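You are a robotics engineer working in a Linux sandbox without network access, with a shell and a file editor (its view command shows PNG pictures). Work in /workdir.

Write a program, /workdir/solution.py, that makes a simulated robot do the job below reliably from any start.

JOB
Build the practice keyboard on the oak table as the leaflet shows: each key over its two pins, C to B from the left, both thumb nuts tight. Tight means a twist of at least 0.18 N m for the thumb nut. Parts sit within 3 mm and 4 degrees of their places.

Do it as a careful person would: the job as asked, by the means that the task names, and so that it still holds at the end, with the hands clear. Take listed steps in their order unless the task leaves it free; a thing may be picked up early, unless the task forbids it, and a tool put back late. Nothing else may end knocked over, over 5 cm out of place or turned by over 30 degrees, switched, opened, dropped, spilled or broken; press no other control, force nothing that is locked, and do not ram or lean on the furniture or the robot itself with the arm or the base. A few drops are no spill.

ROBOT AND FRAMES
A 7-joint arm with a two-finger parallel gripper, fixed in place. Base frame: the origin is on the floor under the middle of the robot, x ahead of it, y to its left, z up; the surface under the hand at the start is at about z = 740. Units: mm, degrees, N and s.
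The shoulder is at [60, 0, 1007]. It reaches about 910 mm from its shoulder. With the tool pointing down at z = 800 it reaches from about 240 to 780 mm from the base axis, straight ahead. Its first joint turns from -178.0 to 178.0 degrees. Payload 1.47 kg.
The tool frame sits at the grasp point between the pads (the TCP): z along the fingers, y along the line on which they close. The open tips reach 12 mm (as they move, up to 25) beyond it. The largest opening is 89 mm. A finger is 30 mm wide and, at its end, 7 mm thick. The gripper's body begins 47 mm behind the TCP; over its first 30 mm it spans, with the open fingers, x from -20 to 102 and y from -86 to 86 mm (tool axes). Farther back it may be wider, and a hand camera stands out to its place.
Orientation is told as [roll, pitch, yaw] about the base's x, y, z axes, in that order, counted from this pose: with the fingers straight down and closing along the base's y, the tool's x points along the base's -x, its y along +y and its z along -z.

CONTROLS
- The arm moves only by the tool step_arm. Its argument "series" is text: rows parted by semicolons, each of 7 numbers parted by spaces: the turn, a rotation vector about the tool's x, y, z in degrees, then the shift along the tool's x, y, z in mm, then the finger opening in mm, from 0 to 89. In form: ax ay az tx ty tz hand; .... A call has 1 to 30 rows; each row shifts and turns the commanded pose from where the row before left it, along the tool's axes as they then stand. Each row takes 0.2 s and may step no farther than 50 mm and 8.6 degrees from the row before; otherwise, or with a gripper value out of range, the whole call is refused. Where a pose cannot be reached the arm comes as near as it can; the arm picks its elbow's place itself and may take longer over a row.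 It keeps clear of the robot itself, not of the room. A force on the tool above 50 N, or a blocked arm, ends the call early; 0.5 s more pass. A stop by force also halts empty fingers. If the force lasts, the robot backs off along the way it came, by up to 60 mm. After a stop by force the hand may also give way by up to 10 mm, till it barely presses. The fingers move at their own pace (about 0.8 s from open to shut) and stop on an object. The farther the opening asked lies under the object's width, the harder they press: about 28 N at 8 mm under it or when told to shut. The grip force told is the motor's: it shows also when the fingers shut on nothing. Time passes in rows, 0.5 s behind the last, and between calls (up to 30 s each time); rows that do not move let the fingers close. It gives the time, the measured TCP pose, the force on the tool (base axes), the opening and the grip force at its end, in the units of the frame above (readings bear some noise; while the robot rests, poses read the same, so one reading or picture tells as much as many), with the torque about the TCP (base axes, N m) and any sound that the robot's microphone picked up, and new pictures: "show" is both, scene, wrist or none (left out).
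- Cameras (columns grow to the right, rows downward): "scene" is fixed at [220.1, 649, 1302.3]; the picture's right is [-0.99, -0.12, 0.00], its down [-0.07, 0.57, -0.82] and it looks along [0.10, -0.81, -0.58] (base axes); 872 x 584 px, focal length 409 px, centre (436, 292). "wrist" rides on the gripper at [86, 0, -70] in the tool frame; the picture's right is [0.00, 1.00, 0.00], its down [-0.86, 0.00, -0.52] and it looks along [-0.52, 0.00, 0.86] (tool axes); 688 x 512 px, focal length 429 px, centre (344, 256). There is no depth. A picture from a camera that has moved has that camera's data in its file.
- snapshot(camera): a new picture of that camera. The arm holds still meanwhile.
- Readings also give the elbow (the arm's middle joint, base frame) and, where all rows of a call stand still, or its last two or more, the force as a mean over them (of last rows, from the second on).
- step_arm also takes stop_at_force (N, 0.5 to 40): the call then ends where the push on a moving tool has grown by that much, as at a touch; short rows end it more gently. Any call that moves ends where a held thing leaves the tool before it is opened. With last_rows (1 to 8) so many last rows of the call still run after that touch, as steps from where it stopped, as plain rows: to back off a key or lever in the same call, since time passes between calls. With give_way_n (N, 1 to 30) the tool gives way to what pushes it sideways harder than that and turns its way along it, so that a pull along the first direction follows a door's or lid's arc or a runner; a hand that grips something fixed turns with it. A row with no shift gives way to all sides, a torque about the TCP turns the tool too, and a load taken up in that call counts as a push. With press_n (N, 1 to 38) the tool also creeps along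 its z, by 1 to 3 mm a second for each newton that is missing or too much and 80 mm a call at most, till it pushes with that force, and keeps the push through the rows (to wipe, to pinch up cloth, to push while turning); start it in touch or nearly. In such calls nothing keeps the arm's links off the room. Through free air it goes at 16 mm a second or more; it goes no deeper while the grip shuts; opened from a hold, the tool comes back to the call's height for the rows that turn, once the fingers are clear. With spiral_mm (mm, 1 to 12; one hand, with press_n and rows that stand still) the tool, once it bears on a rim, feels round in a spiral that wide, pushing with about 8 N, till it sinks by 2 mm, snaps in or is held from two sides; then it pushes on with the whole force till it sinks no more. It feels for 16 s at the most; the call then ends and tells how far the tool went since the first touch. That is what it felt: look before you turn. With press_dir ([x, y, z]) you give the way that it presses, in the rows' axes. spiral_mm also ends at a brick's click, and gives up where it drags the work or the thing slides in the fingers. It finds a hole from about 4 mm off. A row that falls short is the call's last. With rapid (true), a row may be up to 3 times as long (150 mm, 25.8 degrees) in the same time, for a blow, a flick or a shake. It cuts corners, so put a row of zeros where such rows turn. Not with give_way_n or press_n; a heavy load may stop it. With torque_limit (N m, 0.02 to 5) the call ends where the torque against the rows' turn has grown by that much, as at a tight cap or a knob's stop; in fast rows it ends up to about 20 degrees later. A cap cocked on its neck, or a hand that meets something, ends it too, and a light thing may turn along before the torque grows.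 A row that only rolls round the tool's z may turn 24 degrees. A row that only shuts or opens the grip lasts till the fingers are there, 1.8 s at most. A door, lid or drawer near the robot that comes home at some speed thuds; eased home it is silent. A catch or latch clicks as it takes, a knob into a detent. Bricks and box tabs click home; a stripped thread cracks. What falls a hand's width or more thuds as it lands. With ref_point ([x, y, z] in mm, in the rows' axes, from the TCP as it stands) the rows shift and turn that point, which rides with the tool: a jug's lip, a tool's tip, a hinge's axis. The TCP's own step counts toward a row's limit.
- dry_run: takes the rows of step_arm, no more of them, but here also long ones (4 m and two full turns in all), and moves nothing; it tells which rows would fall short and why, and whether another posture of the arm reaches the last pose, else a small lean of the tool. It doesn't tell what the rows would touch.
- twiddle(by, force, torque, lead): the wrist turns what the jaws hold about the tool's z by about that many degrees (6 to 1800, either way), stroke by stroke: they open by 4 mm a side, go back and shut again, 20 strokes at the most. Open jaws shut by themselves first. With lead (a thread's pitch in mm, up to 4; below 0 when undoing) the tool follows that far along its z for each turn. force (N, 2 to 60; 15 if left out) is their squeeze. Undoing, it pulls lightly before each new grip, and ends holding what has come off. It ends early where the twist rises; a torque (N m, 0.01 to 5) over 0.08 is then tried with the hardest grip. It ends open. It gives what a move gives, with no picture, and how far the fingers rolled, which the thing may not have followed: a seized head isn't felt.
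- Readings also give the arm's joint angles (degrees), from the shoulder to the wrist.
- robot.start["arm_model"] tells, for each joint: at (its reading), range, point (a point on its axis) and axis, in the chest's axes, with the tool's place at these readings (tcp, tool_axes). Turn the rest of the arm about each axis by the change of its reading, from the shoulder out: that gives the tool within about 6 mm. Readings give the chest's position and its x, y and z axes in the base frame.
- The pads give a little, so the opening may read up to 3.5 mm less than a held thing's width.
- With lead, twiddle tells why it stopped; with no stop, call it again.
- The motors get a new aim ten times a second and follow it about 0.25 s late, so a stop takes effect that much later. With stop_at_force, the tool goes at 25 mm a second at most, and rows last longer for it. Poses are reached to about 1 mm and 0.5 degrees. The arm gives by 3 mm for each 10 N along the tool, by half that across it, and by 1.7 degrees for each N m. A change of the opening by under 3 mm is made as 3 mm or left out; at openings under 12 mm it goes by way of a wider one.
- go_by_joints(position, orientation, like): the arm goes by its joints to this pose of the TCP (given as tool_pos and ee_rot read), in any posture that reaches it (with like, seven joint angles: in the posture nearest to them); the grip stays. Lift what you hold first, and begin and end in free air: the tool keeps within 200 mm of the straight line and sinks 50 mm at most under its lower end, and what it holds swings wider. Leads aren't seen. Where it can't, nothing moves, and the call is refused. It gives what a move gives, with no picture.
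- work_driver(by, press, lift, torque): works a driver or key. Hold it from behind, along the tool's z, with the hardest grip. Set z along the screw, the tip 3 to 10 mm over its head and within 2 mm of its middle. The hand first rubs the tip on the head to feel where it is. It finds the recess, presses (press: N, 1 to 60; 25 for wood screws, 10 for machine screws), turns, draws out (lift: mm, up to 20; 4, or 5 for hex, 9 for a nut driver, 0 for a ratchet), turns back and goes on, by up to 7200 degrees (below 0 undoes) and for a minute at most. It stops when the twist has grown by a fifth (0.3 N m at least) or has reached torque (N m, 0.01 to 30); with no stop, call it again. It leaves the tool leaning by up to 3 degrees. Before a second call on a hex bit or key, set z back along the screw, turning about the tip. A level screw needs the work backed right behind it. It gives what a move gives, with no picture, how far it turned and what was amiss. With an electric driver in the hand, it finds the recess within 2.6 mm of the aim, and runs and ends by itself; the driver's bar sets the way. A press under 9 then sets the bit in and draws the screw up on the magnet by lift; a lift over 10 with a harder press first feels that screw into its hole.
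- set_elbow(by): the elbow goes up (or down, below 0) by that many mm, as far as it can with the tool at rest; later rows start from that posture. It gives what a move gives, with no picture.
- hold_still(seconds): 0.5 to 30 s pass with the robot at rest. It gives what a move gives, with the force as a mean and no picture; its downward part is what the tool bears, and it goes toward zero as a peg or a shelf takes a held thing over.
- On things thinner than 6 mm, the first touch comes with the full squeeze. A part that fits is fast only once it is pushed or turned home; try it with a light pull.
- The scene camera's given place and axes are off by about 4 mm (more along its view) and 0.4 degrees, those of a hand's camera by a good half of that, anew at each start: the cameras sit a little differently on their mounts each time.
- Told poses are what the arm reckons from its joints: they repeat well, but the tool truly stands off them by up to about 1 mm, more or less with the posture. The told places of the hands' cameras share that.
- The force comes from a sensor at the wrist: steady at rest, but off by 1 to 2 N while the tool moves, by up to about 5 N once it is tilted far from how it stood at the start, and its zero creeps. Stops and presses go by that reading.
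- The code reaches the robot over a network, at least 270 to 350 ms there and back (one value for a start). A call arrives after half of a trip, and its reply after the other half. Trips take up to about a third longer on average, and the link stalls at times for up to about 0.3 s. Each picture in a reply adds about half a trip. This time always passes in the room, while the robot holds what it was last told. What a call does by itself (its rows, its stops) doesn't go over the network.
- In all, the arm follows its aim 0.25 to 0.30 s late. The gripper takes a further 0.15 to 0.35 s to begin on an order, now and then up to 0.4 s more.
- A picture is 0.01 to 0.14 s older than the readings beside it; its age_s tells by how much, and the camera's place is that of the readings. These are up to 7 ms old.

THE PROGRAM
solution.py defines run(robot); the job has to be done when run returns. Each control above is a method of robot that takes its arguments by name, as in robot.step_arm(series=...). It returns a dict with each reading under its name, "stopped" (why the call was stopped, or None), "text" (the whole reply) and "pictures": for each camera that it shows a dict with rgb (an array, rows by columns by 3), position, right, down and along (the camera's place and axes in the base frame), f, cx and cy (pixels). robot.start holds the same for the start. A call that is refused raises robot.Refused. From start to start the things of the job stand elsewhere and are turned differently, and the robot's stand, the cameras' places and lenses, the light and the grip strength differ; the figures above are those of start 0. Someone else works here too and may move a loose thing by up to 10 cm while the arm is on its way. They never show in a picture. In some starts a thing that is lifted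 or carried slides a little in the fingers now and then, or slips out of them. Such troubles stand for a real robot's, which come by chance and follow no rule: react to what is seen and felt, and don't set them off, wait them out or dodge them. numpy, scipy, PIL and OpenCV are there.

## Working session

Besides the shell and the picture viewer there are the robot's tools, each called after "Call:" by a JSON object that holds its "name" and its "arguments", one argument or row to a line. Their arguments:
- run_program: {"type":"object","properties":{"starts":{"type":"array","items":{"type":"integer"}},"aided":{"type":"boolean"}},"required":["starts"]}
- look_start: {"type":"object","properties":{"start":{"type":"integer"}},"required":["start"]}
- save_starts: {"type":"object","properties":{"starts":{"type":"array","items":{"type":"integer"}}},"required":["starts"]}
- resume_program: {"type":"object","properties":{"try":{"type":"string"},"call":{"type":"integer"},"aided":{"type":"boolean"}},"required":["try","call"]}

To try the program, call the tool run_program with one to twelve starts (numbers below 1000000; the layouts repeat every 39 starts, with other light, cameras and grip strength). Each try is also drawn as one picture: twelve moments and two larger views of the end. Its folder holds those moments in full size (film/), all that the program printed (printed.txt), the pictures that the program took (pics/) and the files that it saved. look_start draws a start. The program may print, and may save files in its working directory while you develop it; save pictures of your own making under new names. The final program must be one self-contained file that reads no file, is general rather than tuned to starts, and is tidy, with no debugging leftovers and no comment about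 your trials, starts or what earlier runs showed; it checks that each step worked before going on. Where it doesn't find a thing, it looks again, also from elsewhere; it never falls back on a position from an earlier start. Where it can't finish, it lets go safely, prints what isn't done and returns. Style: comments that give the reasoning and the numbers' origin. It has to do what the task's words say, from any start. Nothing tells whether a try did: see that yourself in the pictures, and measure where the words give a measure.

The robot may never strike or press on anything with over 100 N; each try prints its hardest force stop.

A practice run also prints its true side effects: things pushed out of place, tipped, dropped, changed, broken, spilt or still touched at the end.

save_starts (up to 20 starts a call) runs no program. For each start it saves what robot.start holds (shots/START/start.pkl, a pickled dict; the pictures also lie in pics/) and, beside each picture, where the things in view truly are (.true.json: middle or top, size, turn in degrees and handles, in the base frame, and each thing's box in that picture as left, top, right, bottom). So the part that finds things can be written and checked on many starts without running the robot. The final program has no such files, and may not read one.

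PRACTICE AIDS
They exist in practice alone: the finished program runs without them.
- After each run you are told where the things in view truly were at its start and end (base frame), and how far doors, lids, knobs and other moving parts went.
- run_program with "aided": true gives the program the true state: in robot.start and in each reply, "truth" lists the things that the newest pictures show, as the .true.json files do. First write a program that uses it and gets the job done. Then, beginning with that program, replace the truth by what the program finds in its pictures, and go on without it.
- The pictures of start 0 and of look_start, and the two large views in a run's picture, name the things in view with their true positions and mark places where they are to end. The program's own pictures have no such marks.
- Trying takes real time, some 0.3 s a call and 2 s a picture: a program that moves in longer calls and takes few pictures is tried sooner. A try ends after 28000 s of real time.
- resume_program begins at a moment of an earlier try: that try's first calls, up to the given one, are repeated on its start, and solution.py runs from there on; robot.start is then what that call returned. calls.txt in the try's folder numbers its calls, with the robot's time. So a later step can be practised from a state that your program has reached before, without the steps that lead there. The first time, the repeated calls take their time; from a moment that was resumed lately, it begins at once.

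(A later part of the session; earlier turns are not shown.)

Call:
{"name": "run_program", "arguments": {
  "starts": [6,17,33,19,11,36]
}}

```text
start 6: the program ran to its end; ended at 325 s after 178 calls; force stops 0; side effects: none; picture: runs/016_start6/film.png
truly, at the start (base frame, mm): red dot key middle [159.0, 576.0, 749.0], turned -130.0 degrees; orange dot key middle [349.0, 802.0, 749.0], turned -127.0 degrees; yellow dot key middle [51.0, 477.0, 749.0], turned 36.0 degrees; green dot key middle [207.0, 595.0, 749.0], turned 45.0 degrees; blue dot key middle [131.0, 477.0, 749.0], turned 45.0 degrees; purple dot key middle [276.0, 651.0, 749.0], turned 30.0 degrees; pink dot key middle [163.0, 509.0, 749.0], turned 45.0 degrees; sharp key middle [451.0, 50.0, 755.0], turned -137.0 degrees; sharp key middle [487.0, 104.0, 755.0], turned -132.0 degrees; sharp key middle [531.0, 118.0, 755.0], turned -140.0 degrees; sharp key middle [534.0, 168.0, 755.0], turned -134.0 degrees; sharp key middle [592.0, 186.0, 755.0], turned 42.0 degrees; end block middle [628.0, 216.0, 756.0], turned -133.0 degrees; end block middle [697.0, 264.0, 756.0], turned -134.0 degrees; key rail middle [255.0, 291.0, 747.0], turned -43.0 degrees; thumb nut middle [582.0, -1.0, 747.0], turned -16.0 degrees
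truly, at the end (base frame, mm): red dot key middle [358.0, 416.0, 778.0], turned -46.0 degrees; orange dot key middle [349.0, 802.0, 749.0], turned -127.0 degrees; yellow dot key middle [393.0, 383.0, 778.0], turned -45.0 degrees; green dot key middle [409.0, 366.0, 778.0], turned -45.0 degrees; blue dot key middle [425.0, 350.0, 778.0], turned -45.0 degrees; purple dot key middle [442.0, 333.0, 778.0], turned -45.0 degrees; pink dot key middle [459.0, 316.0, 778.0], turned -45.0 degrees; sharp key middle [451.0, 50.0, 755.0], turned -137.0 degrees; sharp key middle [487.0, 104.0, 755.0], turned -132.0 degrees; sharp key middle [531.0, 118.0, 755.0], turned -140.0 degrees; sharp key middle [534.0, 168.0, 755.0], turned -134.0 degrees; sharp key middle [592.0, 186.0, 755.0], turned 42.0 degrees; end block middle [628.0, 216.0, 756.0], turned -133.0 degrees; end block middle [697.0, 264.0, 756.0], turned -134.0 degrees; key rail middle [255.0, 291.0, 747.0], turned -43.0 degrees; thumb nut middle [582.0, -1.0, 747.0], turned -16.0 degrees
the D key cannot be reached

start 17: the program ran to its end; ended at 717 s after 384 calls; force stops 0; side effects: none; picture: runs/016_start17/film.png
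truly, at the start (base frame, mm): red dot key middle [249.0, 637.0, 749.0], turned 45.0 degrees; orange dot key middle [380.0, 774.0, 749.0], turned 49.0 degrees; yellow dot key middle [130.0, 546.0, 749.0], turned 44.0 degrees; green dot key middle [298.0, 672.0, 749.0], turned 42.0 degrees; blue dot key middle [201.0, 548.0, 749.0], turned 45.0 degrees; purple dot key middle [340.0, 709.0, 749.0], turned 46.0 degrees; pink dot key middle [252.0, 575.0, 749.0], turned 44.0 degrees; sharp key middle [516.0, 142.0, 755.0], turned -129.0 degrees; sharp key middle [543.0, 176.0, 755.0], turned -132.0 degrees; sharp key middle [588.0, 218.0, 755.0], turned -136.0 degrees; sharp key middle [619.0, 228.0, 755.0], turned -135.0 degrees; sharp key middle [664.0, 235.0, 755.0], turned 48.0 degrees; end block middle [701.0, 269.0, 756.0], turned -138.0 degrees; end block middle [760.0, 315.0, 756.0], turned -136.0 degrees; key rail middle [337.0, 325.0, 747.0], turned -42.0 degrees; thumb nut middle [632.0, 64.0, 747.0], turned -138.0 degrees
truly, at the end (base frame, mm): red dot key middle [429.0, 487.0, 778.0], turned -45.0 degrees; orange dot key middle [446.0, 470.0, 778.0], turned -45.0 degrees; yellow dot key middle [462.0, 453.0, 778.0], turned -45.0 degrees; green dot key middle [480.0, 437.0, 778.0], turned -45.0 degrees; blue dot key middle [496.0, 420.0, 778.0], turned -45.0 degrees; purple dot key middle [513.0, 404.0, 778.0], turned -45.0 degrees; pink dot key middle [529.0, 387.0, 778.0], turned -45.0 degrees; sharp key middle [454.0, 498.0, 784.0], turned -45.0 degrees; sharp key middle [474.0, 478.0, 784.0], turned -45.0 degrees; sharp key middle [503.0, 449.0, 784.0], turned -46.0 degrees; sharp key middle [522.0, 430.0, 784.0], turned -46.0 degrees; sharp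 key middle [541.0, 411.0, 784.0], turned -45.0 degrees; end block middle [136.0, 547.0, 756.0], turned 40.0 degrees; end block middle [760.0, 315.0, 756.0], turned -136.0 degrees; red tape gun middle [65.0, 824.0, 769.0], turned 50.0 degrees; key frame middle [479.0, 436.0, 777.0], turned -45.0 degrees
stopped in row 13: the held thing left the tool; the commanded pose is now the measured one

start 33: the program ran to its end; ended at 336 s after 190 calls; force stops 0; side effects: none; picture: runs/016_start33/film.png
truly, at the start (base frame, mm): red dot key middle [235.0, 568.0, 749.0], turned -134.0 degrees; orange dot key middle [355.0, 789.0, 749.0], turned -144.0 degrees; yellow dot key middle [170.0, 425.0, 749.0], turned 43.0 degrees; green dot key middle [307.0, 570.0, 749.0], turned 48.0 degrees; blue dot key middle [180.0, 490.0, 749.0], turned 47.0 degrees; purple dot key middle [341.0, 649.0, 749.0], turned 57.0 degrees; pink dot key middle [243.0, 491.0, 749.0], turned 45.0 degrees; sharp key middle [560.0, 37.0, 755.0], turned -135.0 degrees; sharp key middle [549.0, 108.0, 755.0], turned -138.0 degrees; sharp key middle [587.0, 135.0, 755.0], turned -141.0 degrees; sharp key middle [627.0, 167.0, 755.0], turned -135.0 degrees; sharp key middle [640.0, 196.0, 755.0], turned -136.0 degrees; end block middle [713.0, 184.0, 756.0], turned -136.0 degrees; end block middle [839.0, 384.0, 756.0], turned 147.0 degrees; key rail middle [380.0, 217.0, 747.0], turned -46.0 degrees; thumb nut middle [629.0, -80.0, 747.0], turned -134.0 degrees
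truly, at the end (base frame, mm): red dot key middle [429.0, 416.0, 778.0], turned -45.0 degrees; orange dot key middle [355.0, 789.0, 749.0], turned -144.0 degrees; yellow dot key middle [462.0, 383.0, 778.0], turned -45.0 degrees; green dot key middle [479.0, 366.0, 778.0], turned -45.0 degrees; blue dot key middle [495.0, 350.0, 778.0], turned -45.0 degrees; purple dot key middle [513.0, 334.0, 778.0], turned -46.0 degrees; sharp key middle [587.0, 135.0, 755.0], turned -141.0 degrees; sharp key middle [627.0, 167.0, 755.0], turned -135.0 degrees; sharp key middle [640.0, 196.0, 755.0], turned -136.0 degrees; end block middle [713.0, 184.0, 756.0], turned -136.0 degrees; end block middle [839.0, 384.0, 756.0], turned 147.0 degrees; key rail middle [380.0, 217.0, 747.0], turned -46.0 degrees; thumb nut middle [629.0, -80.0, 747.0], turned -134.0 degrees; thumb nut middle [803.0, 174.0, 747.0], turned -10.0 degrees; keyboard leaflet middle [667.0, 601.0, 873.0], turned -47.0 degrees; key frame middle [479.0, 366.0, 777.0], turned -45.0 degrees
the D key is not where it was

start 19: the program ran to its end; ended at 1046 s after 397 calls; force stops 0; side effects: none; picture: runs/016_start19/film.png
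truly, at the start (base frame, mm): red dot key middle [429.0, 249.0, 749.0], turned 5.0 degrees; orange dot key middle [591.0, 256.0, 749.0], turned -2.0 degrees; yellow dot key middle [282.0, 222.0, 749.0], turned -2.0 degrees; green dot key middle [489.0, 245.0, 749.0], turned 0.0 degrees; blue dot key middle [330.0, 245.0, 749.0], turned 0.0 degrees; purple dot key middle [538.0, 230.0, 749.0], turned -3.0 degrees; pink dot key middle [375.0, 245.0, 749.0], turned 0.0 degrees; sharp key middle [267.0, -266.0, 755.0], turned -180.0 degrees; sharp key middle [310.0, -258.0, 755.0], turned 180.0 degrees; sharp key middle [355.0, -272.0, 755.0], turned 172.0 degrees; sharp key middle [402.0, -292.0, 755.0], turned -178.0 degrees; sharp key middle [452.0, -289.0, 755.0], turned -179.0 degrees; end block middle [502.0, -321.0, 756.0], turned -177.0 degrees; end block middle [578.0, -313.0, 756.0], turned 176.0 degrees; key rail middle [272.0, -30.0, 747.0], turned -90.0 degrees; thumb nut middle [329.0, -401.0, 747.0], turned 99.0 degrees
truly, at the end (base frame, mm): red dot key middle [448.0, 41.0, 778.0], turned -90.0 degrees; orange dot key middle [448.0, 17.0, 778.0], turned -90.0 degrees; yellow dot key middle [448.0, -6.0, 778.0], turned -90.0 degrees; green dot key middle [448.0, -29.0, 778.0], turned -90.0 degrees; blue dot key middle [448.0, -53.0, 778.0], turned -90.0 degrees; purple dot key middle [448.0, -77.0, 778.0], turned -90.0 degrees; pink dot key middle [448.0, -100.0, 778.0], turned -90.0 degrees; sharp key middle [473.0, 31.0, 784.0], turned -90.0 degrees; sharp key middle [473.0, 3.0, 784.0], turned -90.0 degrees; sharp key middle [473.0, -38.0, 784.0], turned -91.0 degrees; sharp key middle [473.0, -65.0, 784.0], turned -91.0 degrees; sharp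 key middle [474.0, -91.0, 784.0], turned -90.0 degrees; end block middle [448.0, 69.0, 773.0], turned -90.0 degrees; end block middle [448.0, -127.0, 773.0], turned -90.0 degrees; key rail middle [456.0, -29.0, 796.0], turned 90.0 degrees; thumb nut middle [457.0, 68.0, 810.0], turned 148.0 degrees

start 11: the program ran to its end; ended at 419 s after 226 calls; force stops 0; side effects: none; picture: runs/016_start11/film.png
truly, at the start (base frame, mm): red dot key middle [100.0, 640.0, 749.0], turned 49.0 degrees; orange dot key middle [283.0, 829.0, 749.0], turned 166.0 degrees; yellow dot key middle [-32.0, 536.0, 749.0], turned -137.0 degrees; green dot key middle [158.0, 677.0, 749.0], turned 46.0 degrees; blue dot key middle [39.0, 536.0, 749.0], turned 43.0 degrees; purple dot key middle [209.0, 690.0, 749.0], turned 45.0 degrees; pink dot key middle [93.0, 562.0, 749.0], turned 45.0 degrees; sharp key middle [370.0, 148.0, 755.0], turned 42.0 degrees; sharp key middle [465.0, 132.0, 755.0], turned -138.0 degrees; sharp key middle [444.0, 201.0, 755.0], turned -135.0 degrees; sharp key middle [493.0, 233.0, 755.0], turned -136.0 degrees; sharp key middle [508.0, 259.0, 755.0], turned -135.0 degrees; end block middle [576.0, 248.0, 756.0], turned -133.0 degrees; end block middle [629.0, 332.0, 756.0], turned -138.0 degrees; key rail middle [218.0, 326.0, 747.0], turned -47.0 degrees; thumb nut middle [484.0, 18.0, 747.0], turned -124.0 degrees
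truly, at the end (base frame, mm): red dot key middle [288.0, 487.0, 778.0], turned -46.0 degrees; orange dot key middle [283.0, 829.0, 749.0], turned 166.0 degrees; yellow dot key middle [321.0, 454.0, 778.0], turned -46.0 degrees; green dot key middle [337.0, 437.0, 778.0], turned -46.0 degrees; blue dot key middle [354.0, 421.0, 778.0], turned -45.0 degrees; purple dot key middle [371.0, 404.0, 778.0], turned -45.0 degrees; pink dot key middle [388.0, 388.0, 778.0], turned -46.0 degrees; sharp key middle [370.0, 148.0, 755.0], turned 42.0 degrees; sharp key middle [465.0, 132.0, 755.0], turned -138.0 degrees; sharp key middle [444.0, 201.0, 755.0], turned -135.0 degrees; sharp key middle [493.0, 233.0, 755.0], turned -136.0 degrees; sharp key middle [508.0, 259.0, 755.0], turned -135.0 degrees; end block middle [576.0, 248.0, 756.0], turned -133.0 degrees; end block middle [629.0, 332.0, 756.0], turned -138.0 degrees; key rail middle [218.0, 326.0, 747.0], turned -47.0 degrees; thumb nut middle [484.0, 18.0, 747.0], turned -124.0 degrees
the D key is not where it was

start 36: the program ran to its end; ended at 531 s after 287 calls; force stops 0; side effects: none; picture: runs/016_start36/film.png
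truly, at the start (base frame, mm): red dot key middle [185.0, 659.0, 749.0], turned 44.0 degrees; orange dot key middle [357.0, 746.0, 749.0], turned 45.0 degrees; yellow dot key middle [71.0, 521.0, 749.0], turned 38.0 degrees; green dot key middle [231.0, 674.0, 749.0], turned 44.0 degrees; blue dot key middle [129.0, 547.0, 749.0], turned 48.0 degrees; purple dot key middle [284.0, 731.0, 749.0], turned 37.0 degrees; pink dot key middle [153.0, 620.0, 749.0], turned 49.0 degrees; sharp key middle [457.0, 137.0, 755.0], turned -135.0 degrees; sharp key middle [521.0, 151.0, 755.0], turned -137.0 degrees; sharp key middle [518.0, 198.0, 755.0], turned -135.0 degrees; sharp key middle [547.0, 248.0, 755.0], turned -131.0 degrees; sharp key middle [600.0, 255.0, 755.0], turned 40.0 degrees; end block middle [636.0, 276.0, 756.0], turned -135.0 degrees; end block middle [723.0, 344.0, 756.0], turned -161.0 degrees; key rail middle [280.0, 314.0, 747.0], turned -55.0 degrees; thumb nut middle [422.0, 114.0, 747.0], turned 24.0 degrees
truly, at the end (base frame, mm): red dot key middle [359.0, 487.0, 778.0], turned -45.0 degrees; orange dot key middle [287.0, 673.0, 749.0], turned -53.0 degrees; yellow dot key middle [392.0, 454.0, 778.0], turned -45.0 degrees; green dot key middle [409.0, 437.0, 778.0], turned -45.0 degrees; blue dot key middle [426.0, 421.0, 778.0], turned -45.0 degrees; purple dot key middle [442.0, 404.0, 778.0], turned -45.0 degrees; pink dot key middle [458.0, 387.0, 778.0], turned -45.0 degrees; sharp key middle [457.0, 137.0, 755.0], turned -135.0 degrees; sharp key middle [521.0, 151.0, 755.0], turned -137.0 degrees; sharp key middle [518.0, 198.0, 755.0], turned -135.0 degrees; sharp key middle [547.0, 248.0, 755.0], turned -131.0 degrees; sharp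 key middle [600.0, 255.0, 755.0], turned 40.0 degrees; end block middle [636.0, 276.0, 756.0], turned -135.0 degrees; end block middle [723.0, 344.0, 756.0], turned -161.0 degrees; key rail middle [280.0, 314.0, 747.0], turned -55.0 degrees; thumb nut middle [422.0, 114.0, 747.0], turned 24.0 degrees
no D key is to be seen
```

```bash
cd /workdir; ls; ls dev src; wc -l src/*.py; cat src/a_head.py src/b_things.py src/c_arm.py
```

```text
dev
pics
runs
shots
solution.py
src
start0
view
dev:
_res.py
ba.py
ba_frame.py
ba_key.py
ba_pins.py
cstat.py
data.py
dtest.py
e1.py
e2.py
e3.py
e4.py
e5.py
e6.py
e7.py
ed.py
far.py
far2.py
frameP.pkl
geo.py
lib0.py
m2.py
mk.py
montage.py
ortho.py
res.py
seat.py
sm.sh
sol.py
st.py
stats.py
t1.py
tr.sh
trace.py

src:
a_head.py
b_things.py
c_arm.py
d_vision.py
e_plan.py
f_job.py
   71 src/a_head.py
   85 src/b_things.py
  108 src/c_arm.py
  346 src/d_vision.py
   78 src/e_plan.py
  370 src/f_job.py
 1058 total
"""Builds the practice keyboard in the leaflet's order: white keys, sharps, end blocks, key rail, thumb nuts.

Everything is found with the hand camera.  Each part is looked at just before it is gripped, measured again
in the fingers, lowered over its pins by feel, and looked at once more where it sits.

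Units are mm, degrees and N.  A pose is a 4x4 matrix.  The frame and every part have their own axes: x toward
the back of the keyboard, y to the player's left, z up.  A part's origin is the foot of its main hole; the
frame's is on the table, under the middle of the row of balance pins.
"""
from collections import Counter, namedtuple
from functools import cached_property
from itertools import product

import cv2
import numpy as np
from scipy.spatial.transform import Rotation


class Trouble(Exception):
    """A step did not work out."""


# ---------------------------------------------------------------- poses

def pose(x=0., y=0., z=0., yaw=0., pitch=0., roll=0.):
    T = np.eye(4)
    T[:3, :3] = Rotation.from_euler('ZYX', [yaw, pitch, roll], degrees=True).as_matrix()
    T[:3, 3] = x, y, z
    return T


def twist(shift, turn):
    """The pose made of a shift and a rotation vector."""
    T = np.eye(4)
    T[:3, :3] = cv2.Rodrigues(np.radians(np.array(turn, float)))[0]
    T[:3, 3] = shift
    return T


def hand_pose(x, y, z, yaw, lean=0., side=0.):
    """Fingers down, camera toward yaw; lean swings the fingers toward the camera's side."""
    return pose(x, y, z, yaw, -lean, side) @ np.diag([1., -1, -1, 1])


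inv = np.linalg.inv


def apply(T, points):
    return np.asarray(points, float) @ T[:3, :3].T + T[:3, 3]


def turn_of(T):
    return Rotation.from_matrix(T[:3, :3]).as_rotvec(degrees=True)


def yaw_of(T):
    return np.degrees(np.arctan2(T[1, 0], T[0, 0]))


def wrap(angle):
    return (angle + 180) % 360 - 180


def raised(T, by):
    return pose(z=by) @ T


def box(x0, x1, y0, y1, z0, z1):
    return np.array([[x, y, z] for x in (x0, x1) for y in (y0, y1) for z in (z0, z1)], float)


# ---------------------------------------------------------------- the things
# All sizes were triangulated from hand-camera pictures of the kit.

TABLE = 740.
# Heights over the table: where the keys, blocks, rail and nuts come to rest, and the tops of pins and studs.
KEY_SEAT, BLOCK_SEAT, RAIL_SEAT, NUT_SEAT = 29., 17., 49., 63.
KEY_TOP, PIN_TOP, STUD_TOP = 47., 56.2, 74.7
STUD_X, STUD_Y = -14., 98.

# An octave is 164 wide.  As on a piano, C to E share their 3/7 of it among five tails, F to B the rest among seven.
HEAD_PITCH = 164 / 7
SLOTS = ([82 - (k + .5) * 3 * HEAD_PITCH / 5 for k in range(5)]
         + [82 - 3 * HEAD_PITCH - (k + .5) * 4 * HEAD_PITCH / 7 for k in range(7)])
# Each white key: its slot and the hue of its dot.
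WHITES = {'C': (0, 3), 'D': (2, 28), 'E': (4, 52), 'F': (5, 120), 'G': (7, 215), 'A': (9, 280), 'B': (11, 338)}

RED, GREEN, BLUE, GREY = np.array([[1., 0, 0], [0, 1, 0], [0, 0, 1], [.4, .4, .2]])
ANY = np.zeros(3)


def oblong(x, length, width, z):
    return np.array([[x + a * length / 2, b * width / 2, z] for a, b in ((-1, -1), (1, -1), (1, 1), (-1, 1))])


def circle(x, r, z, n=12):
    a = np.arange(n) * 2 * np.pi / n
    return np.c_[x + r * np.cos(a), r * np.sin(a), np.full(n, z)]


class Shape:
    """What a thing looks like: convex solids, and flat patches on its faces.

    Each comes with a tone, the mix of colours that is stronger inside its outline than outside (ANY: unknown).
    """

    def __init__(self, name, kind, solids, patches, width=0., height=0., holes=()):
        self.name, self.kind, self.solids, self.patches = name, kind, solids, patches
        self.width, self.height, self.holes = width, height, holes
        corners = np.vstack([points for points, _ in solids])
        self.front, self.back = corners[:, 0].min(), corners[:, 0].max()
        self.middle = np.array([(self.front + self.back) / 2, 0, height / 2])


KEY_HOLES = [(oblong(0, 5, 3.7, 18), -GREY), (oblong(47, 8.6, 3.7, 18), -GREY)]


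def white_key(name):
    shift = 82 - (list(WHITES).index(name) + .5) * HEAD_PITCH - SLOTS[WHITES[name][0]]
    solids = [(box(-100, 102, -6.2, 6.2, 0, 18), ANY), (box(-148.5, -98, shift - 11.25, shift + 11.25, 0, 18), ANY)]
    shape = Shape(name + ' key', 'white', solids, KEY_HOLES, 12.4, 18, (0, 47))
    shape.hue, shape.dot = WHITES[name][1], circle(-131, 7, 18) + [0, shift, 0]
    return shape


WHITE_KEYS = {name: white_key(name) for name in WHITES}
SHARP = Shape('sharp', 'sharp',
              [(box(-26, 102, -6.2, 6.2, 0, 18), ANY),
               (np.vstack([box(-96, -24, -6.2, 6.2, 0, 18), box(-90.5, -24, -5, 5, 18, 30)]), ANY)],
              KEY_HOLES, 12.4, 30, (0, 47))
BLOCK = Shape('end block', 'block',
              [(np.vstack([box(-104, 115.5, -14, 14, 0, 32), box(-134.5, -104, -14, 14, 0, 14.5)]), ANY)],
              [(circle(x, 3.75, 32), -GREY) for x in (0, 91)], 28, 32, (0, 91))
RAIL = Shape('key rail', 'rail', [(box(-111, 111, -7.5, 7.5, 0, 14), ANY)],
             [(circle(x, 3.75, 14), -RED) for x in (-98, 98)], 15, 14, (-98, 98))
# A nut's side has the table's colour, so only its top is looked for.
NUT = Shape('thumb nut', 'nut', [(circle(0, 12.9, 14, 24), ANY)], [(circle(0, 3.2, 14), -RED)], 25.5, 14, (0,))
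# The frame is known by its three felts.  BOARD and PINS enclose it with all that will be on it.
FRAME = Shape('frame', 'frame',
              [(box(-141, -78.3, -82, 82, 17, 19), -RED), (box(80, 98, -82, 82, 27.7, 29), -RED),
               (box(-3, 3, -82, 82, 27.6, 29), -GREEN)], [])
BOARD = Shape('board', 'frame', [(box(-157, 109, -113, 113, 0, 30), ANY)], [])
PINS = Shape('pins', 'frame', [(box(-27, 98, -111, 111, 0, 77), ANY)], [])
# The leaflet leans back on a stand; its origin is the middle of its lower edge.
LEAFLET = np.array([[x, y, z] for x, z in ((0, 0), (160, 268), (175, 0)) for y in (-222, 222)], float)

SIDES = {'left': STUD_Y, 'right': -STUD_Y}
Place = namedtuple('Place', 'name shape pose')
# The leaflet's steps 2 to 6; its step 1 is the frame, which lies ready.
STEPS = [[Place(name + ' key', WHITE_KEYS[name], pose(0, SLOTS[slot], KEY_SEAT)) for name, (slot, _) in WHITES.items()],
         [Place(name + ' sharp', SHARP, pose(0, SLOTS[WHITES[name][0] + 1], KEY_SEAT)) for name in 'CDFGA'],
         [Place(side + ' end block', BLOCK, pose(STUD_X, y, BLOCK_SEAT)) for side, y in SIDES.items()],
         [Place('key rail', RAIL, pose(STUD_X, 0, RAIL_SEAT, 90))],
         [Place(side + ' thumb nut', NUT, pose(STUD_X, y, NUT_SEAT)) for side, y in SIDES.items()]]


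# ---------------------------------------------------------------- the arm

SHOULDER = np.array([60., 0.])
LEVEL = np.diag([-1., 1, -1])   # the tool's axes at roll = pitch = yaw = 0


def bearing(p):
    return np.degrees(np.arctan2(p[1] - SHOULDER[1], p[0] - SHOULDER[0]))


def radius(p):
    return np.hypot(p[0] - SHOULDER[0], p[1] - SHOULDER[1])


def polar(r, angle):
    return SHOULDER + r * np.array([np.cos(np.radians(angle)), np.sin(np.radians(angle))])


def tip_length(opening):
    """How far the fingertips reach beyond the TCP (felt against the table at these openings)."""
    return np.interp(opening, [0, 13, 28, 50, 70, 89], [24.7, 25.8, 25.4, 23.5, 19.5, 12.4])


class Arm:
    def __init__(self, robot):
        self.robot = robot
        start, model = robot.start, robot.start['arm_model']
        axes, origin = np.array(start['chest axes']).T, np.array(start['chest position'])
        self.zero, self.limits = np.array(model['at']), np.array(model['range'])
        self.pivots = np.array(model['point']) @ axes.T + origin
        self.hinges = np.array(model['axis']) @ axes.T
        self.hinges /= np.linalg.norm(self.hinges, axis=1)[:, None]
        self.home = twist(axes @ model['tcp'] + origin, (0, 0, 0))
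        self.home[:3, :3] = axes @ np.array(model['tool_axes']).T
        self.opening, self.aim = 89., self.home
        self.note(start)
        self.aim = self.at

    def note(self, reading):
        """Take in a reply.  Returns why the arm stopped early, or None."""
        self.reading, self.width = reading, reading['width']
        self.at = pose(*reading['tool_pos'], *reading['ee_rot'][::-1])
        self.at[:3, :3] = self.at[:3, :3] @ LEVEL
        # Rows are relative, so the commanded pose is only reckoned.  The arm follows it in steps of about 1 mm
        # and 0.5 degrees; whatever the measured pose differs by beyond half a step corrects the reckoning.
        shift, turn = (self.at - self.aim)[:3, 3], turn_of(self.at @ inv(self.aim))
        aim = twist((0, 0, 0), np.clip(-turn, -.3, .3)) @ self.at
        aim[:3, 3] = self.at[:3, 3] - np.clip(.8 * shift, -.5, .5)
        self.aim = aim
        return reading['stopped']

    def forward(self, q):
        """The tool's pose at these joint angles, and its Jacobian (a radian counts as 300 mm)."""
        T, hinges, pivots = np.eye(4), [], []
        for hinge, pivot, angle in zip(self.hinges, self.pivots, q - self.zero):
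            hinges.append(T[:3, :3] @ hinge)
            pivots.append(apply(T, pivot))
            joint = twist((0, 0, 0), hinge * angle)
            joint[:3, 3] = pivot - joint[:3, :3] @ pivot
            T = T @ joint
        T, hinges = T @ self.home, np.array(hinges)
        return T, np.vstack([np.cross(hinges, T[:3, 3] - pivots).T, 300 * hinges.T])

    def joints(self, T):
        """Joint angles for T with the elbow up and a margin to every limit, or None."""
        if np.linalg.norm(apply(T, [0, 0, -270]) - self.pivots[1]) > 725:   # the arm's length up to there
            return None
        toward = bearing(T[:2, 3])
        q = np.array([toward, 15, 0, 110, 0, 50, wrap(toward - np.degrees(np.arctan2(T[0, 1], -T[1, 1])))])
        moving = [0, 1, 3, 4, 5, 6]
        for _ in range(30):
            here, J = self.forward(q)
            miss = np.r_[T[:3, 3] - here[:3, 3], 300 * np.radians(turn_of(T @ inv(here)))]
            if np.linalg.norm(miss) < .1:
                q[6] = wrap(q[6])
                # Below 38 degrees of elbow bend the arm is stretched out.
                inside = np.all((q > self.limits[:, 0] + .5) & (q < self.limits[:, 1] - .5)) and q[3] > 38
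                return q if inside else None
            J = J[:, moving]
            step = np.degrees(np.linalg.solve(J.T @ J + 25 * np.eye(6), J.T @ miss))
            q[moving] += step * min(1, 20 / abs(step).max())
        return None

    def through(self, poses, opening=None, **options):
        """One row for each pose.  Returns why the arm stopped early, or None."""
        if opening is not None:
            self.opening = float(opening)
        for first in range(0, len(poses), 30):
            rows = []
            for T in poses[first:first + 30]:
                step, self.aim = inv(self.aim) @ T, T
                rows.append(' '.join('%.3f' % n for n in (*turn_of(step), *step[:3, 3], self.opening)))
            stopped = self.note(self.robot.step_arm(series='; '.join(rows), **options))
            if stopped:
                return stopped
        return None

    def line(self, goal, step=30., opening=None, **options):
        shift, turn = goal[:3, 3] - self.aim[:3, 3], turn_of(inv(self.aim) @ goal)
        n = int(max(1, np.ceil(np.linalg.norm(shift) / step), np.ceil(np.linalg.norm(turn) / 7)))
        poses = [twist(shift * k / n, (0, 0, 0)) @ self.aim @ twist((0, 0, 0), turn * k / n)
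                 for k in range(1, n + 1)]
        return self.through(poses, opening, **options)

    def grip(self, opening):
        return self.through([self.aim] * 3, opening)
```

```bash
cd /workdir; cat src/d_vision.py
```

```text
# ---------------------------------------------------------------- seeing

def sample(image, uv):
    """Colours at pixel positions of any array shape (pixel centres lie at +0.5)."""
    flat = (uv.reshape(-1, 2) - .5).astype(np.float32)
    padded = np.pad(flat, ((0, -len(flat) % 512), (0, 0))).reshape(-1, 512, 2)
    out = cv2.remap(image, padded, None, cv2.INTER_LINEAR, borderMode=cv2.BORDER_REPLICATE)
    return out.reshape(-1, *image.shape[2:])[:len(flat)].reshape(*uv.shape[:-1], *image.shape[2:])


def camera_pose(picture):
    u, _, v = np.linalg.svd(np.array([picture['right'], picture['down'], picture['along']]).T)
    T = np.eye(4)
    T[:3, :3], T[:3, 3] = u @ v, picture['position']
    return T


class Camera:
    """The hand camera's place on the tool: as told, and the correction for how it really sits."""

    def __init__(self, picture, tool):
        self.on_tool = inv(tool) @ camera_pose(picture)
        self.correction = np.eye(4)


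class View:
    def __init__(self, picture, opening, camera):
        self.image = picture['rgb'].astype(np.float32)
        self.f, self.centre = picture['f'], np.array([picture['cx'], picture['cy']])
        self.camera, self.told = camera, camera_pose(picture)
        self.tool = self.told @ inv(camera.on_tool)
        self.clear = np.zeros(self.image.shape[:2], np.uint8)
        self.clear[3:-3, 3:-3] = 1
        # Each finger hides the outline of a pad that widens into a knuckle.
        tip, inner = tip_length(opening), opening / 2
        for side in (-1, 1):
            for thick, start, end, half in ((8, 1, -24, 16), (14, -19, -46, 16), (60, -46, -62, 20)):
                self.hide(apply(self.tool, box(-half, half, side * inner, side * (inner + thick),
                                               tip + start, tip + end)))

    def hide(self, corners):
        """Leave out the part of the picture that this convex thing fills."""
        fill = np.linspace(corners[:, None], corners[None], 12).reshape(-1, 3)
        fill = fill[(fill - self.eye[:3, 3]) @ self.eye[:3, 2] > 5]
        if len(fill):
            cv2.fillConvexPoly(self.clear, cv2.convexHull(np.round(self.project(fill)).astype(np.int32)), 0)

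    @cached_property
    def holes(self):
        return find_holes(self)

    @property
    def eye(self):
        return self.told @ self.camera.correction

    def project(self, points, eye=None):
        eye = self.eye if eye is None else eye
        local = (points - eye[:3, 3]) @ eye[:3, :3]
        return local[..., :2] / np.maximum(local[..., 2:], 1.) * self.f + self.centre

    def on_level(self, uv, z):
        """Where the rays through these pixels meet the height z."""
        eye = self.eye
        rays = np.c_[(uv - self.centre) / self.f, np.ones(len(uv))] @ eye[:3, :3].T
        return eye[:3, 3] + rays * (z - eye[2, 3]) / np.minimum(rays[:, 2:], -.05)

    def sees(self, uv):
        return sample(self.clear, uv) > 0

    def colours(self, points):
        uv = self.project(points)
        return sample(self.image, uv), self.sees(uv)


def grid(T, xs, ys):
    return apply(T, np.stack(np.broadcast_arrays(xs[:, None], ys[None, :], 0.), -1))


def mosaic(views, points):
    """Mean colour of these points over the views, and whether any view shows them."""
    total, count = 0, 0
    for view in views:
        colour, seen = view.colours(points)
        total, count = total + colour * seen[..., None], count + seen
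    return total / np.maximum(count, 1)[..., None], count > 0


def outline(shape, T, view):
    """Points on the edges that the view shows of a shape at T, their outward normals in the picture, and tones."""
    spacing = 6 * np.linalg.norm(apply(T, shape.solids[0][0].mean(0)) - view.eye[:3, 3]) / view.f
    pieces = shape.solids + shape.patches
    flat = [view.project(apply(T, corners)).astype(np.float32) for corners, _ in pieces]
    rings = [cv2.convexHull(uv, returnPoints=False)[:, 0] for uv in flat]
    sides = []
    for uv, ring in zip(flat, rings):
        along = uv[np.roll(ring, -1)] - uv[ring]
        sides.append(np.c_[along[:, 1], -along[:, 0]] / (np.linalg.norm(along, axis=1)[:, None] + 1e-9))
    points, normals, tones, owner = [], [], [], []
    for k, ((corners, tone), ring) in enumerate(zip(pieces, rings)):
        for a, b, normal in zip(corners[ring], corners[np.roll(ring, -1)], sides[k]):
            # Holes are small but tell the most, so they are sampled more densely.
            n = int(np.ceil(np.linalg.norm(b - a) / spacing * (1 if k < len(shape.solids) else 2)))
            points.append(a + (b - a) * (np.arange(n)[:, None] + 1) / (n + 1))
            normals += [normal] * n
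            tones += [tone] * n
            owner += [k] * n
    points, normals, tones, owner = np.vstack(points), np.array(normals), np.array(tones), np.array(owner)
    uv = view.project(apply(T, points))
    keep = view.sees(uv + 3 * normals) & view.sees(uv - 3 * normals)
    for k in range(len(shape.solids)):
        hidden = np.all(((uv[:, None] - flat[k][rings[k]]) * sides[k]).sum(2) < 1.5, axis=1)
        keep &= ~(hidden & (owner != k) & (owner < len(shape.solids)))
    return points[keep], normals[keep], tones[keep], owner[keep]


def find_edges(view, uv, normals, tones, reach):
    """The offset (pixels, outward) and strength of the clearest edge within reach of each point."""
    steps = np.arange(-reach - 1.5, reach + 1.51, .5)
    across = normals[:, ::-1] * [1, -1]
    line = uv[:, None] + steps[:, None] * normals[:, None]
    profile = sum(sample(view.image, line + k * across[:, None]) for k in (-1, 0, 1)) / 3
    drop, steps = profile[:, :-3] - profile[:, 3:], steps[:-3] + .75
    strength = np.where(tones.any(1)[:, None], np.maximum((drop * tones[:, None]).sum(2), 0),
                        np.linalg.norm(drop, axis=2) / 1.5)
    best = (strength * (1 - .3 * (steps / (reach + 1)) ** 2)).argmax(1)
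    peak = strength[np.arange(len(uv)), best]
    weight = np.maximum(strength - peak[:, None] / 2, 0) * (abs(steps - steps[best][:, None]) <= 1.5)
    return (weight * steps).sum(1) / (weight.sum(1) + 1e-9), peak


EDGE = 6.   # grey levels across 1.5 pixels; grain and wood figure stay under it
ON_TABLE = np.array([10, 10, 1e-3, 1e-3, 1e-3, 5])


def fit(shape, T, views, leeway=ON_TABLE, reaches=(3, 1.5), calibrate=False):
    """Move a shape from T till its edges lie on those in the views.

    leeway is how far it is expected to be off (shift and turn in its own axes).  With calibrate, the camera's
    correction is fitted too.  Returns the pose and, for each piece, [edge points in view, those that agree].
    """
    camera = views[0].camera
    leeway = np.r_[leeway, 5, 5, 5, .5, .5, .5] if calibrate else np.asarray(leeway, float)
    start, mount, x = T, camera.correction, np.zeros(len(leeway))

    def state(x):
        return start @ twist(x[:3], x[3:6]), mount @ twist(x[6:9], x[9:]) if calibrate else mount

    def misses(x):
        T, correction = state(x)
        return np.concatenate([((view.project(apply(T, points), view.told @ correction) - target) * normals).sum(1)
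                               for view, points, target, normals in matches])

    tally = np.zeros((len(shape.solids + shape.patches), 2))
    for reach in reaches:
        matches, owners, tally = [], [], tally * 0
        for view in views:
            points, normals, tones, owner = outline(shape, T, view)
            if len(points):
                uv = view.project(apply(T, points))
                offset, strength = find_edges(view, uv, normals, tones, reach)
                clear = strength > EDGE
                matches.append((view, points[clear], (uv + offset[:, None] * normals)[clear], normals[clear]))
                owners += list(owner[clear])
                np.add.at(tally[:, 0], owner, 1)
        if len(owners) < 8:
            return T, tally
        for scale in (reach, reach / 2, .5):
            miss = misses(x)
            J = np.stack([(misses(x + 1e-3 * unit) - miss) / 1e-3 for unit in np.eye(len(x))], 1)
            weight = 1 / (1 + (miss / scale) ** 2)
            x = x - np.linalg.solve(J.T @ (J * weight[:, None]) + np.diag(1 / leeway ** 2),
                                    J.T @ (weight * miss) + x / leeway ** 2)
        T, camera.correction = state(x)
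        np.add.at(tally[:, 1], owners, abs(misses(x)) < 1.2)
    return T, tally


def agreement(tally):
    return tally[:, 1].sum() / max(tally[:, 0].sum(), 1)


def find_frame(views):
    """The frame's pose from its front felt, a green patch of 164 by 63, or None."""
    cell = 2.5
    xs, ys = np.arange(-300, 900, cell), np.arange(-800, 900, cell)
    colour, seen = mosaic(views, grid(pose(z=TABLE + 19), xs, ys))
    green = seen & (colour[..., 1] > 1.15 * colour[..., 0] + 5) & (colour[..., 1] > colour[..., 2] + 5)
    best = (.6, None)
    for contour in cv2.findContours(green.astype(np.uint8), cv2.RETR_EXTERNAL, cv2.CHAIN_APPROX_SIMPLE)[0]:
        corners = cv2.boxPoints(cv2.minAreaRect(contour))[:, ::-1] * cell + [xs[0], ys[0]]
        short, long = sorted((corners[1] - corners[0], corners[2] - corners[1]), key=np.linalg.norm)
        if abs(np.linalg.norm(long) - 164) < 25 and abs(np.linalg.norm(short) - 63) < 20:
            for way in (short, -short):
                guess = pose(*corners.mean(0), TABLE, np.degrees(np.arctan2(way[1], way[0]))) @ pose(x=109.6)
                T, tally = fit(FRAME, guess, views, reaches=(10, 5, 3), leeway=[10, 10, 5, 1e-3, 1e-3, 5])
                best = max(best, (agreement(tally) + .3, T), key=lambda pair: pair[0])
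    return None if best[1] is None else pose(*best[1][:2, 3], TABLE, yaw_of(best[1]))


def find_holes(view):
    """Pixels of dark spots that are lighter all round at 5.4 mm: just beyond any hole, just within any part."""
    cell, height, width = .7, *view.clear.shape
    foot = view.eye[:2, 3]
    corners = view.on_level(np.array([[0, 0], [width, 0], [0, height], [width, height]]), 762)[:, :2]
    low, high = np.maximum(corners.min(0), foot - 450), np.minimum(corners.max(0), foot + 450)
    points = grid(pose(z=762), np.arange(low[0], high[0], cell), np.arange(low[1], high[1], cell))
    colour, seen = view.colours(points)
    light = cv2.GaussianBlur(np.log(colour + 12), (0, 0), 1.2)
    ring = cv2.circle(np.zeros((17, 17), np.uint8), (8, 8), 8, 1)
    depth = (cv2.erode(light, ring) - light).max(2) * cv2.erode(seen.astype(np.uint8), ring)
    found = []
    for i, j in np.argwhere((depth > .15) & (depth == cv2.dilate(depth, np.ones((13, 13))))):
        near = np.s_[max(i - 7, 0):i + 8, max(j - 7, 0):j + 8]
        weight = np.maximum(depth[near] - .2 * depth[i, j], 0)
        found.append((points[near] * weight[..., None]).sum((0, 1)) / weight.sum())
    return view.project(np.reshape(found, (-1, 3)))


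class Part:
    def __init__(self, shape, T, score=1.):
        self.shape, self.pose, self.score = shape, T, score

    @property
    def middle(self):
        return apply(self.pose, self.shape.middle)


def tint(views, T, points):
    """Median colour of these points of a part, or NaN where no view shows them."""
    colours = np.vstack([colour[seen] for colour, seen in (view.colours(apply(T, points)) for view in views)])
    return np.median(colours, 0) + 4 if len(colours) else np.full(3, np.nan)


def right_colours(shape, T, views):
    """Colours are compared as ratios, which exposure hardly changes.

    Against red, the table has 0.6 to 0.8 of green and 0.3 to 0.55 of blue, a key's tail over 0.83 and 0.54.
    """
    def along(z, *xs):
        return tint(views, T, [[x, 0, z] for x in xs])

    if shape.kind in ('white', 'sharp'):
        tail, end = along(18, 10, 18, 26, 34), along(18, 60, 72, 84, 94)
        if not tail[1] > .8 * tail[0] or not tail[2] > .48 * tail[0] or end[1] < max(.79 * end[0], .5 * tail[1]):
            return False
        top = along(shape.height, -35, -45, -55, -65, -75, -85)
        if shape.kind == 'white':
            return top[2] > .8 * top[0] and top[1] > .6 * tail[1]
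        return top[2] > .6 * top[0] and top[1] < .9 * tail[1]
    if shape.kind == 'nut':
        top = tint(views, T, circle(0, 8, 14))
        plain = any(seen.all() and np.ptp(colour[:, 0]) < .3 * top[0]
                    for colour, seen in (view.colours(apply(T, circle(0, 8, 14))) for view in views))
        return plain and top[1] > .66 * top[0] and top[2] < 1.02 * top[0] and top[0] > 90
    top = along(shape.height, -70, -45, -20, 20, 45, 70)
    return top[1] < .6 * top[0] if shape.kind == 'rail' else top[2] > .8 * top[0]


def dot_miss(shape, T, views):
    """How far (degrees) the hue of a white key's dot is from this key's; white and the grey letter add no hue."""
    disc = np.vstack([shape.dot, (shape.dot + shape.dot.mean(0)) / 2])
    colours = np.vstack([colour[seen] for colour, seen in (view.colours(apply(T, disc)) for view in views)])
    if len(colours) < 12:
        return 180.
    r, g, b = colours.mean(0) / tint(views, T, [[x, 0, 18] for x in (-50, -70, -90, -105, -115)])
    return abs(wrap(np.degrees(np.arctan2(np.sqrt(3) * (g - b), 2 * r - g - b)) - shape.hue))


def confirm(shape, T, views, reaches=(3, 1.5)):
    """The part, if the views bear out a shape lying about at T; else None."""
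    T, tally = fit(shape, T, views, reaches=reaches)
    solids, holes = tally[:len(shape.solids)], tally[len(shape.solids):]
    if solids[:, 0].min() < 8 or holes[:, 0].sum() < 4 or not right_colours(shape, T, views):
        return None
    score = min(agreement(solids), (solids[:, 1] / solids[:, 0]).min() + .2, agreement(holes) + .25)
    if shape.kind == 'white':
        score -= dot_miss(shape, T, views) / 150
    return Part(shape, T, score) if score > (.7 if shape.kind in ('nut', 'rail') else .5) else None


def sits(shape, goal, view):
    """Whether the view, taken from over the back of the frame, shows the part seated at goal."""
    T, tally = fit(shape, goal, [view], [.7, .4, .5, .2, .3, .4], (4, 2))
    if agreement(tally[:len(shape.solids)]) < .5 or np.linalg.norm((T - goal)[:2, 3]) > 2.5:
        return False
    if shape.kind not in ('white', 'sharp'):
        return True
    # A key caught on its neighbour stands high in front, where the slanting view then shows it too far forward.
    y, front, plain = (shape.dot[:, 1].mean(), -148.5, -110) if shape.kind == 'white' else (0, -90.5, -70)
    own, inside, outside = (tint([view], goal, [[x, y + d, shape.height] for d in (-2, 0, 2)])
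                            for x in (plain, front + 4.5, front - 7))
    return np.linalg.norm(outside - own) > 2 * np.linalg.norm(inside - own) + 20


def covers(part, points, margin):
    """Which of these points lie over the part's outline, widened by a margin."""
    local = apply(inv(part.pose), points)[..., :2]
    return np.any([np.all((local > corners[:, :2].min(0) - margin) & (local < corners[:, :2].max(0) + margin), -1)
                   for corners, _ in part.shape.solids], 0)


def spine(part):
    return apply(part.pose, [[x, 0, 0] for x in np.linspace(part.shape.front + 8, part.shape.back - 8, 30)])


def find_parts(views, frame):
    """The parts that lie the right way up on the table.  Holes at the right distance suggest them."""
    found, holes = [], [view.holes for view in views]
    for shapes, z in (([SHARP, *WHITE_KEYS.values()], 18), ([BLOCK], 32), ([RAIL], 14), ([NUT], 14)):
        spots = np.vstack([view.on_level(uv, TABLE + z) for view, uv in zip(views, holes)])
        spots = spots[~covers(Part(BOARD, frame), spots, 0), :2]
        spots = spots[~np.tril(np.linalg.norm(spots[:, None] - spots, axis=2) < 2, -1).any(1)]
        first, last = shapes[0].holes[0], shapes[0].holes[-1]
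        apart = np.linalg.norm(spots[:, None] - spots, axis=2)
        for i, j in np.argwhere(abs(apart - (last - first)) <= min(last - first, 3)):
            way = spots[j] - spots[i]
            T = pose(*(spots[i] + spots[j]) / 2, TABLE, np.degrees(np.arctan2(way[1], way[0])))
            T = T @ pose(-(first + last) / 2)
            if any(part.shape in shapes and part.score > .75 and abs(part.pose - T)[:3, 3].max() < 4
                   for part in found):
                continue
            near = [view for view in views
                    if view.colours(apply(T, [[x, 0, z] for x in (shapes[-1].front, 0, shapes[-1].back)]))[1].any()]
            for shape in shapes if near else ():
                if right_colours(shape, T, near) and (shape.kind != 'white' or dot_miss(shape, T, near) < 60):
                    found += filter(None, [confirm(shape, T, near, (4, 2, 1.5))])
    parts = []
    for part in sorted(found, key=lambda part: (part.shape is NUT, -part.score)):
        if not any(covers(other, spine(part), 2).any() for other in parts):
            parts.append(part)
    return parts


def find_leaflet(views, frame):
    """The middle of the leaflet's lower edge: 443 mm of white paper that begin behind the frame."""
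    best, xs, ys = (-np.inf, None), np.arange(110, 420, 3.), np.arange(-600, 600, 5.)
    colour, _ = mosaic(views, grid(frame @ pose(z=3), np.arange(-200, 720, 3.), np.arange(-750, 750, 3.)))
    paper = np.clip(colour.min(2) / (colour.max(2) + 20), .4, .75).astype(np.float32)
    for yaw in range(-30, 31):
        strip = sample(paper, (grid(pose(yaw=yaw), xs, ys)[..., 1::-1] + [750, 200]) / 3 + .5)
        step = cv2.blur(strip[3:] - strip[:-3], (89, 2), borderType=cv2.BORDER_CONSTANT)
        i, j = np.unravel_index(step.argmax(), step.shape)
        best = max(best, (step[i, j], frame @ pose(yaw=yaw) @ pose(xs[i] + 3, ys[j])), key=lambda b: b[0])
    return best[1] if best[0] > .08 else None
```

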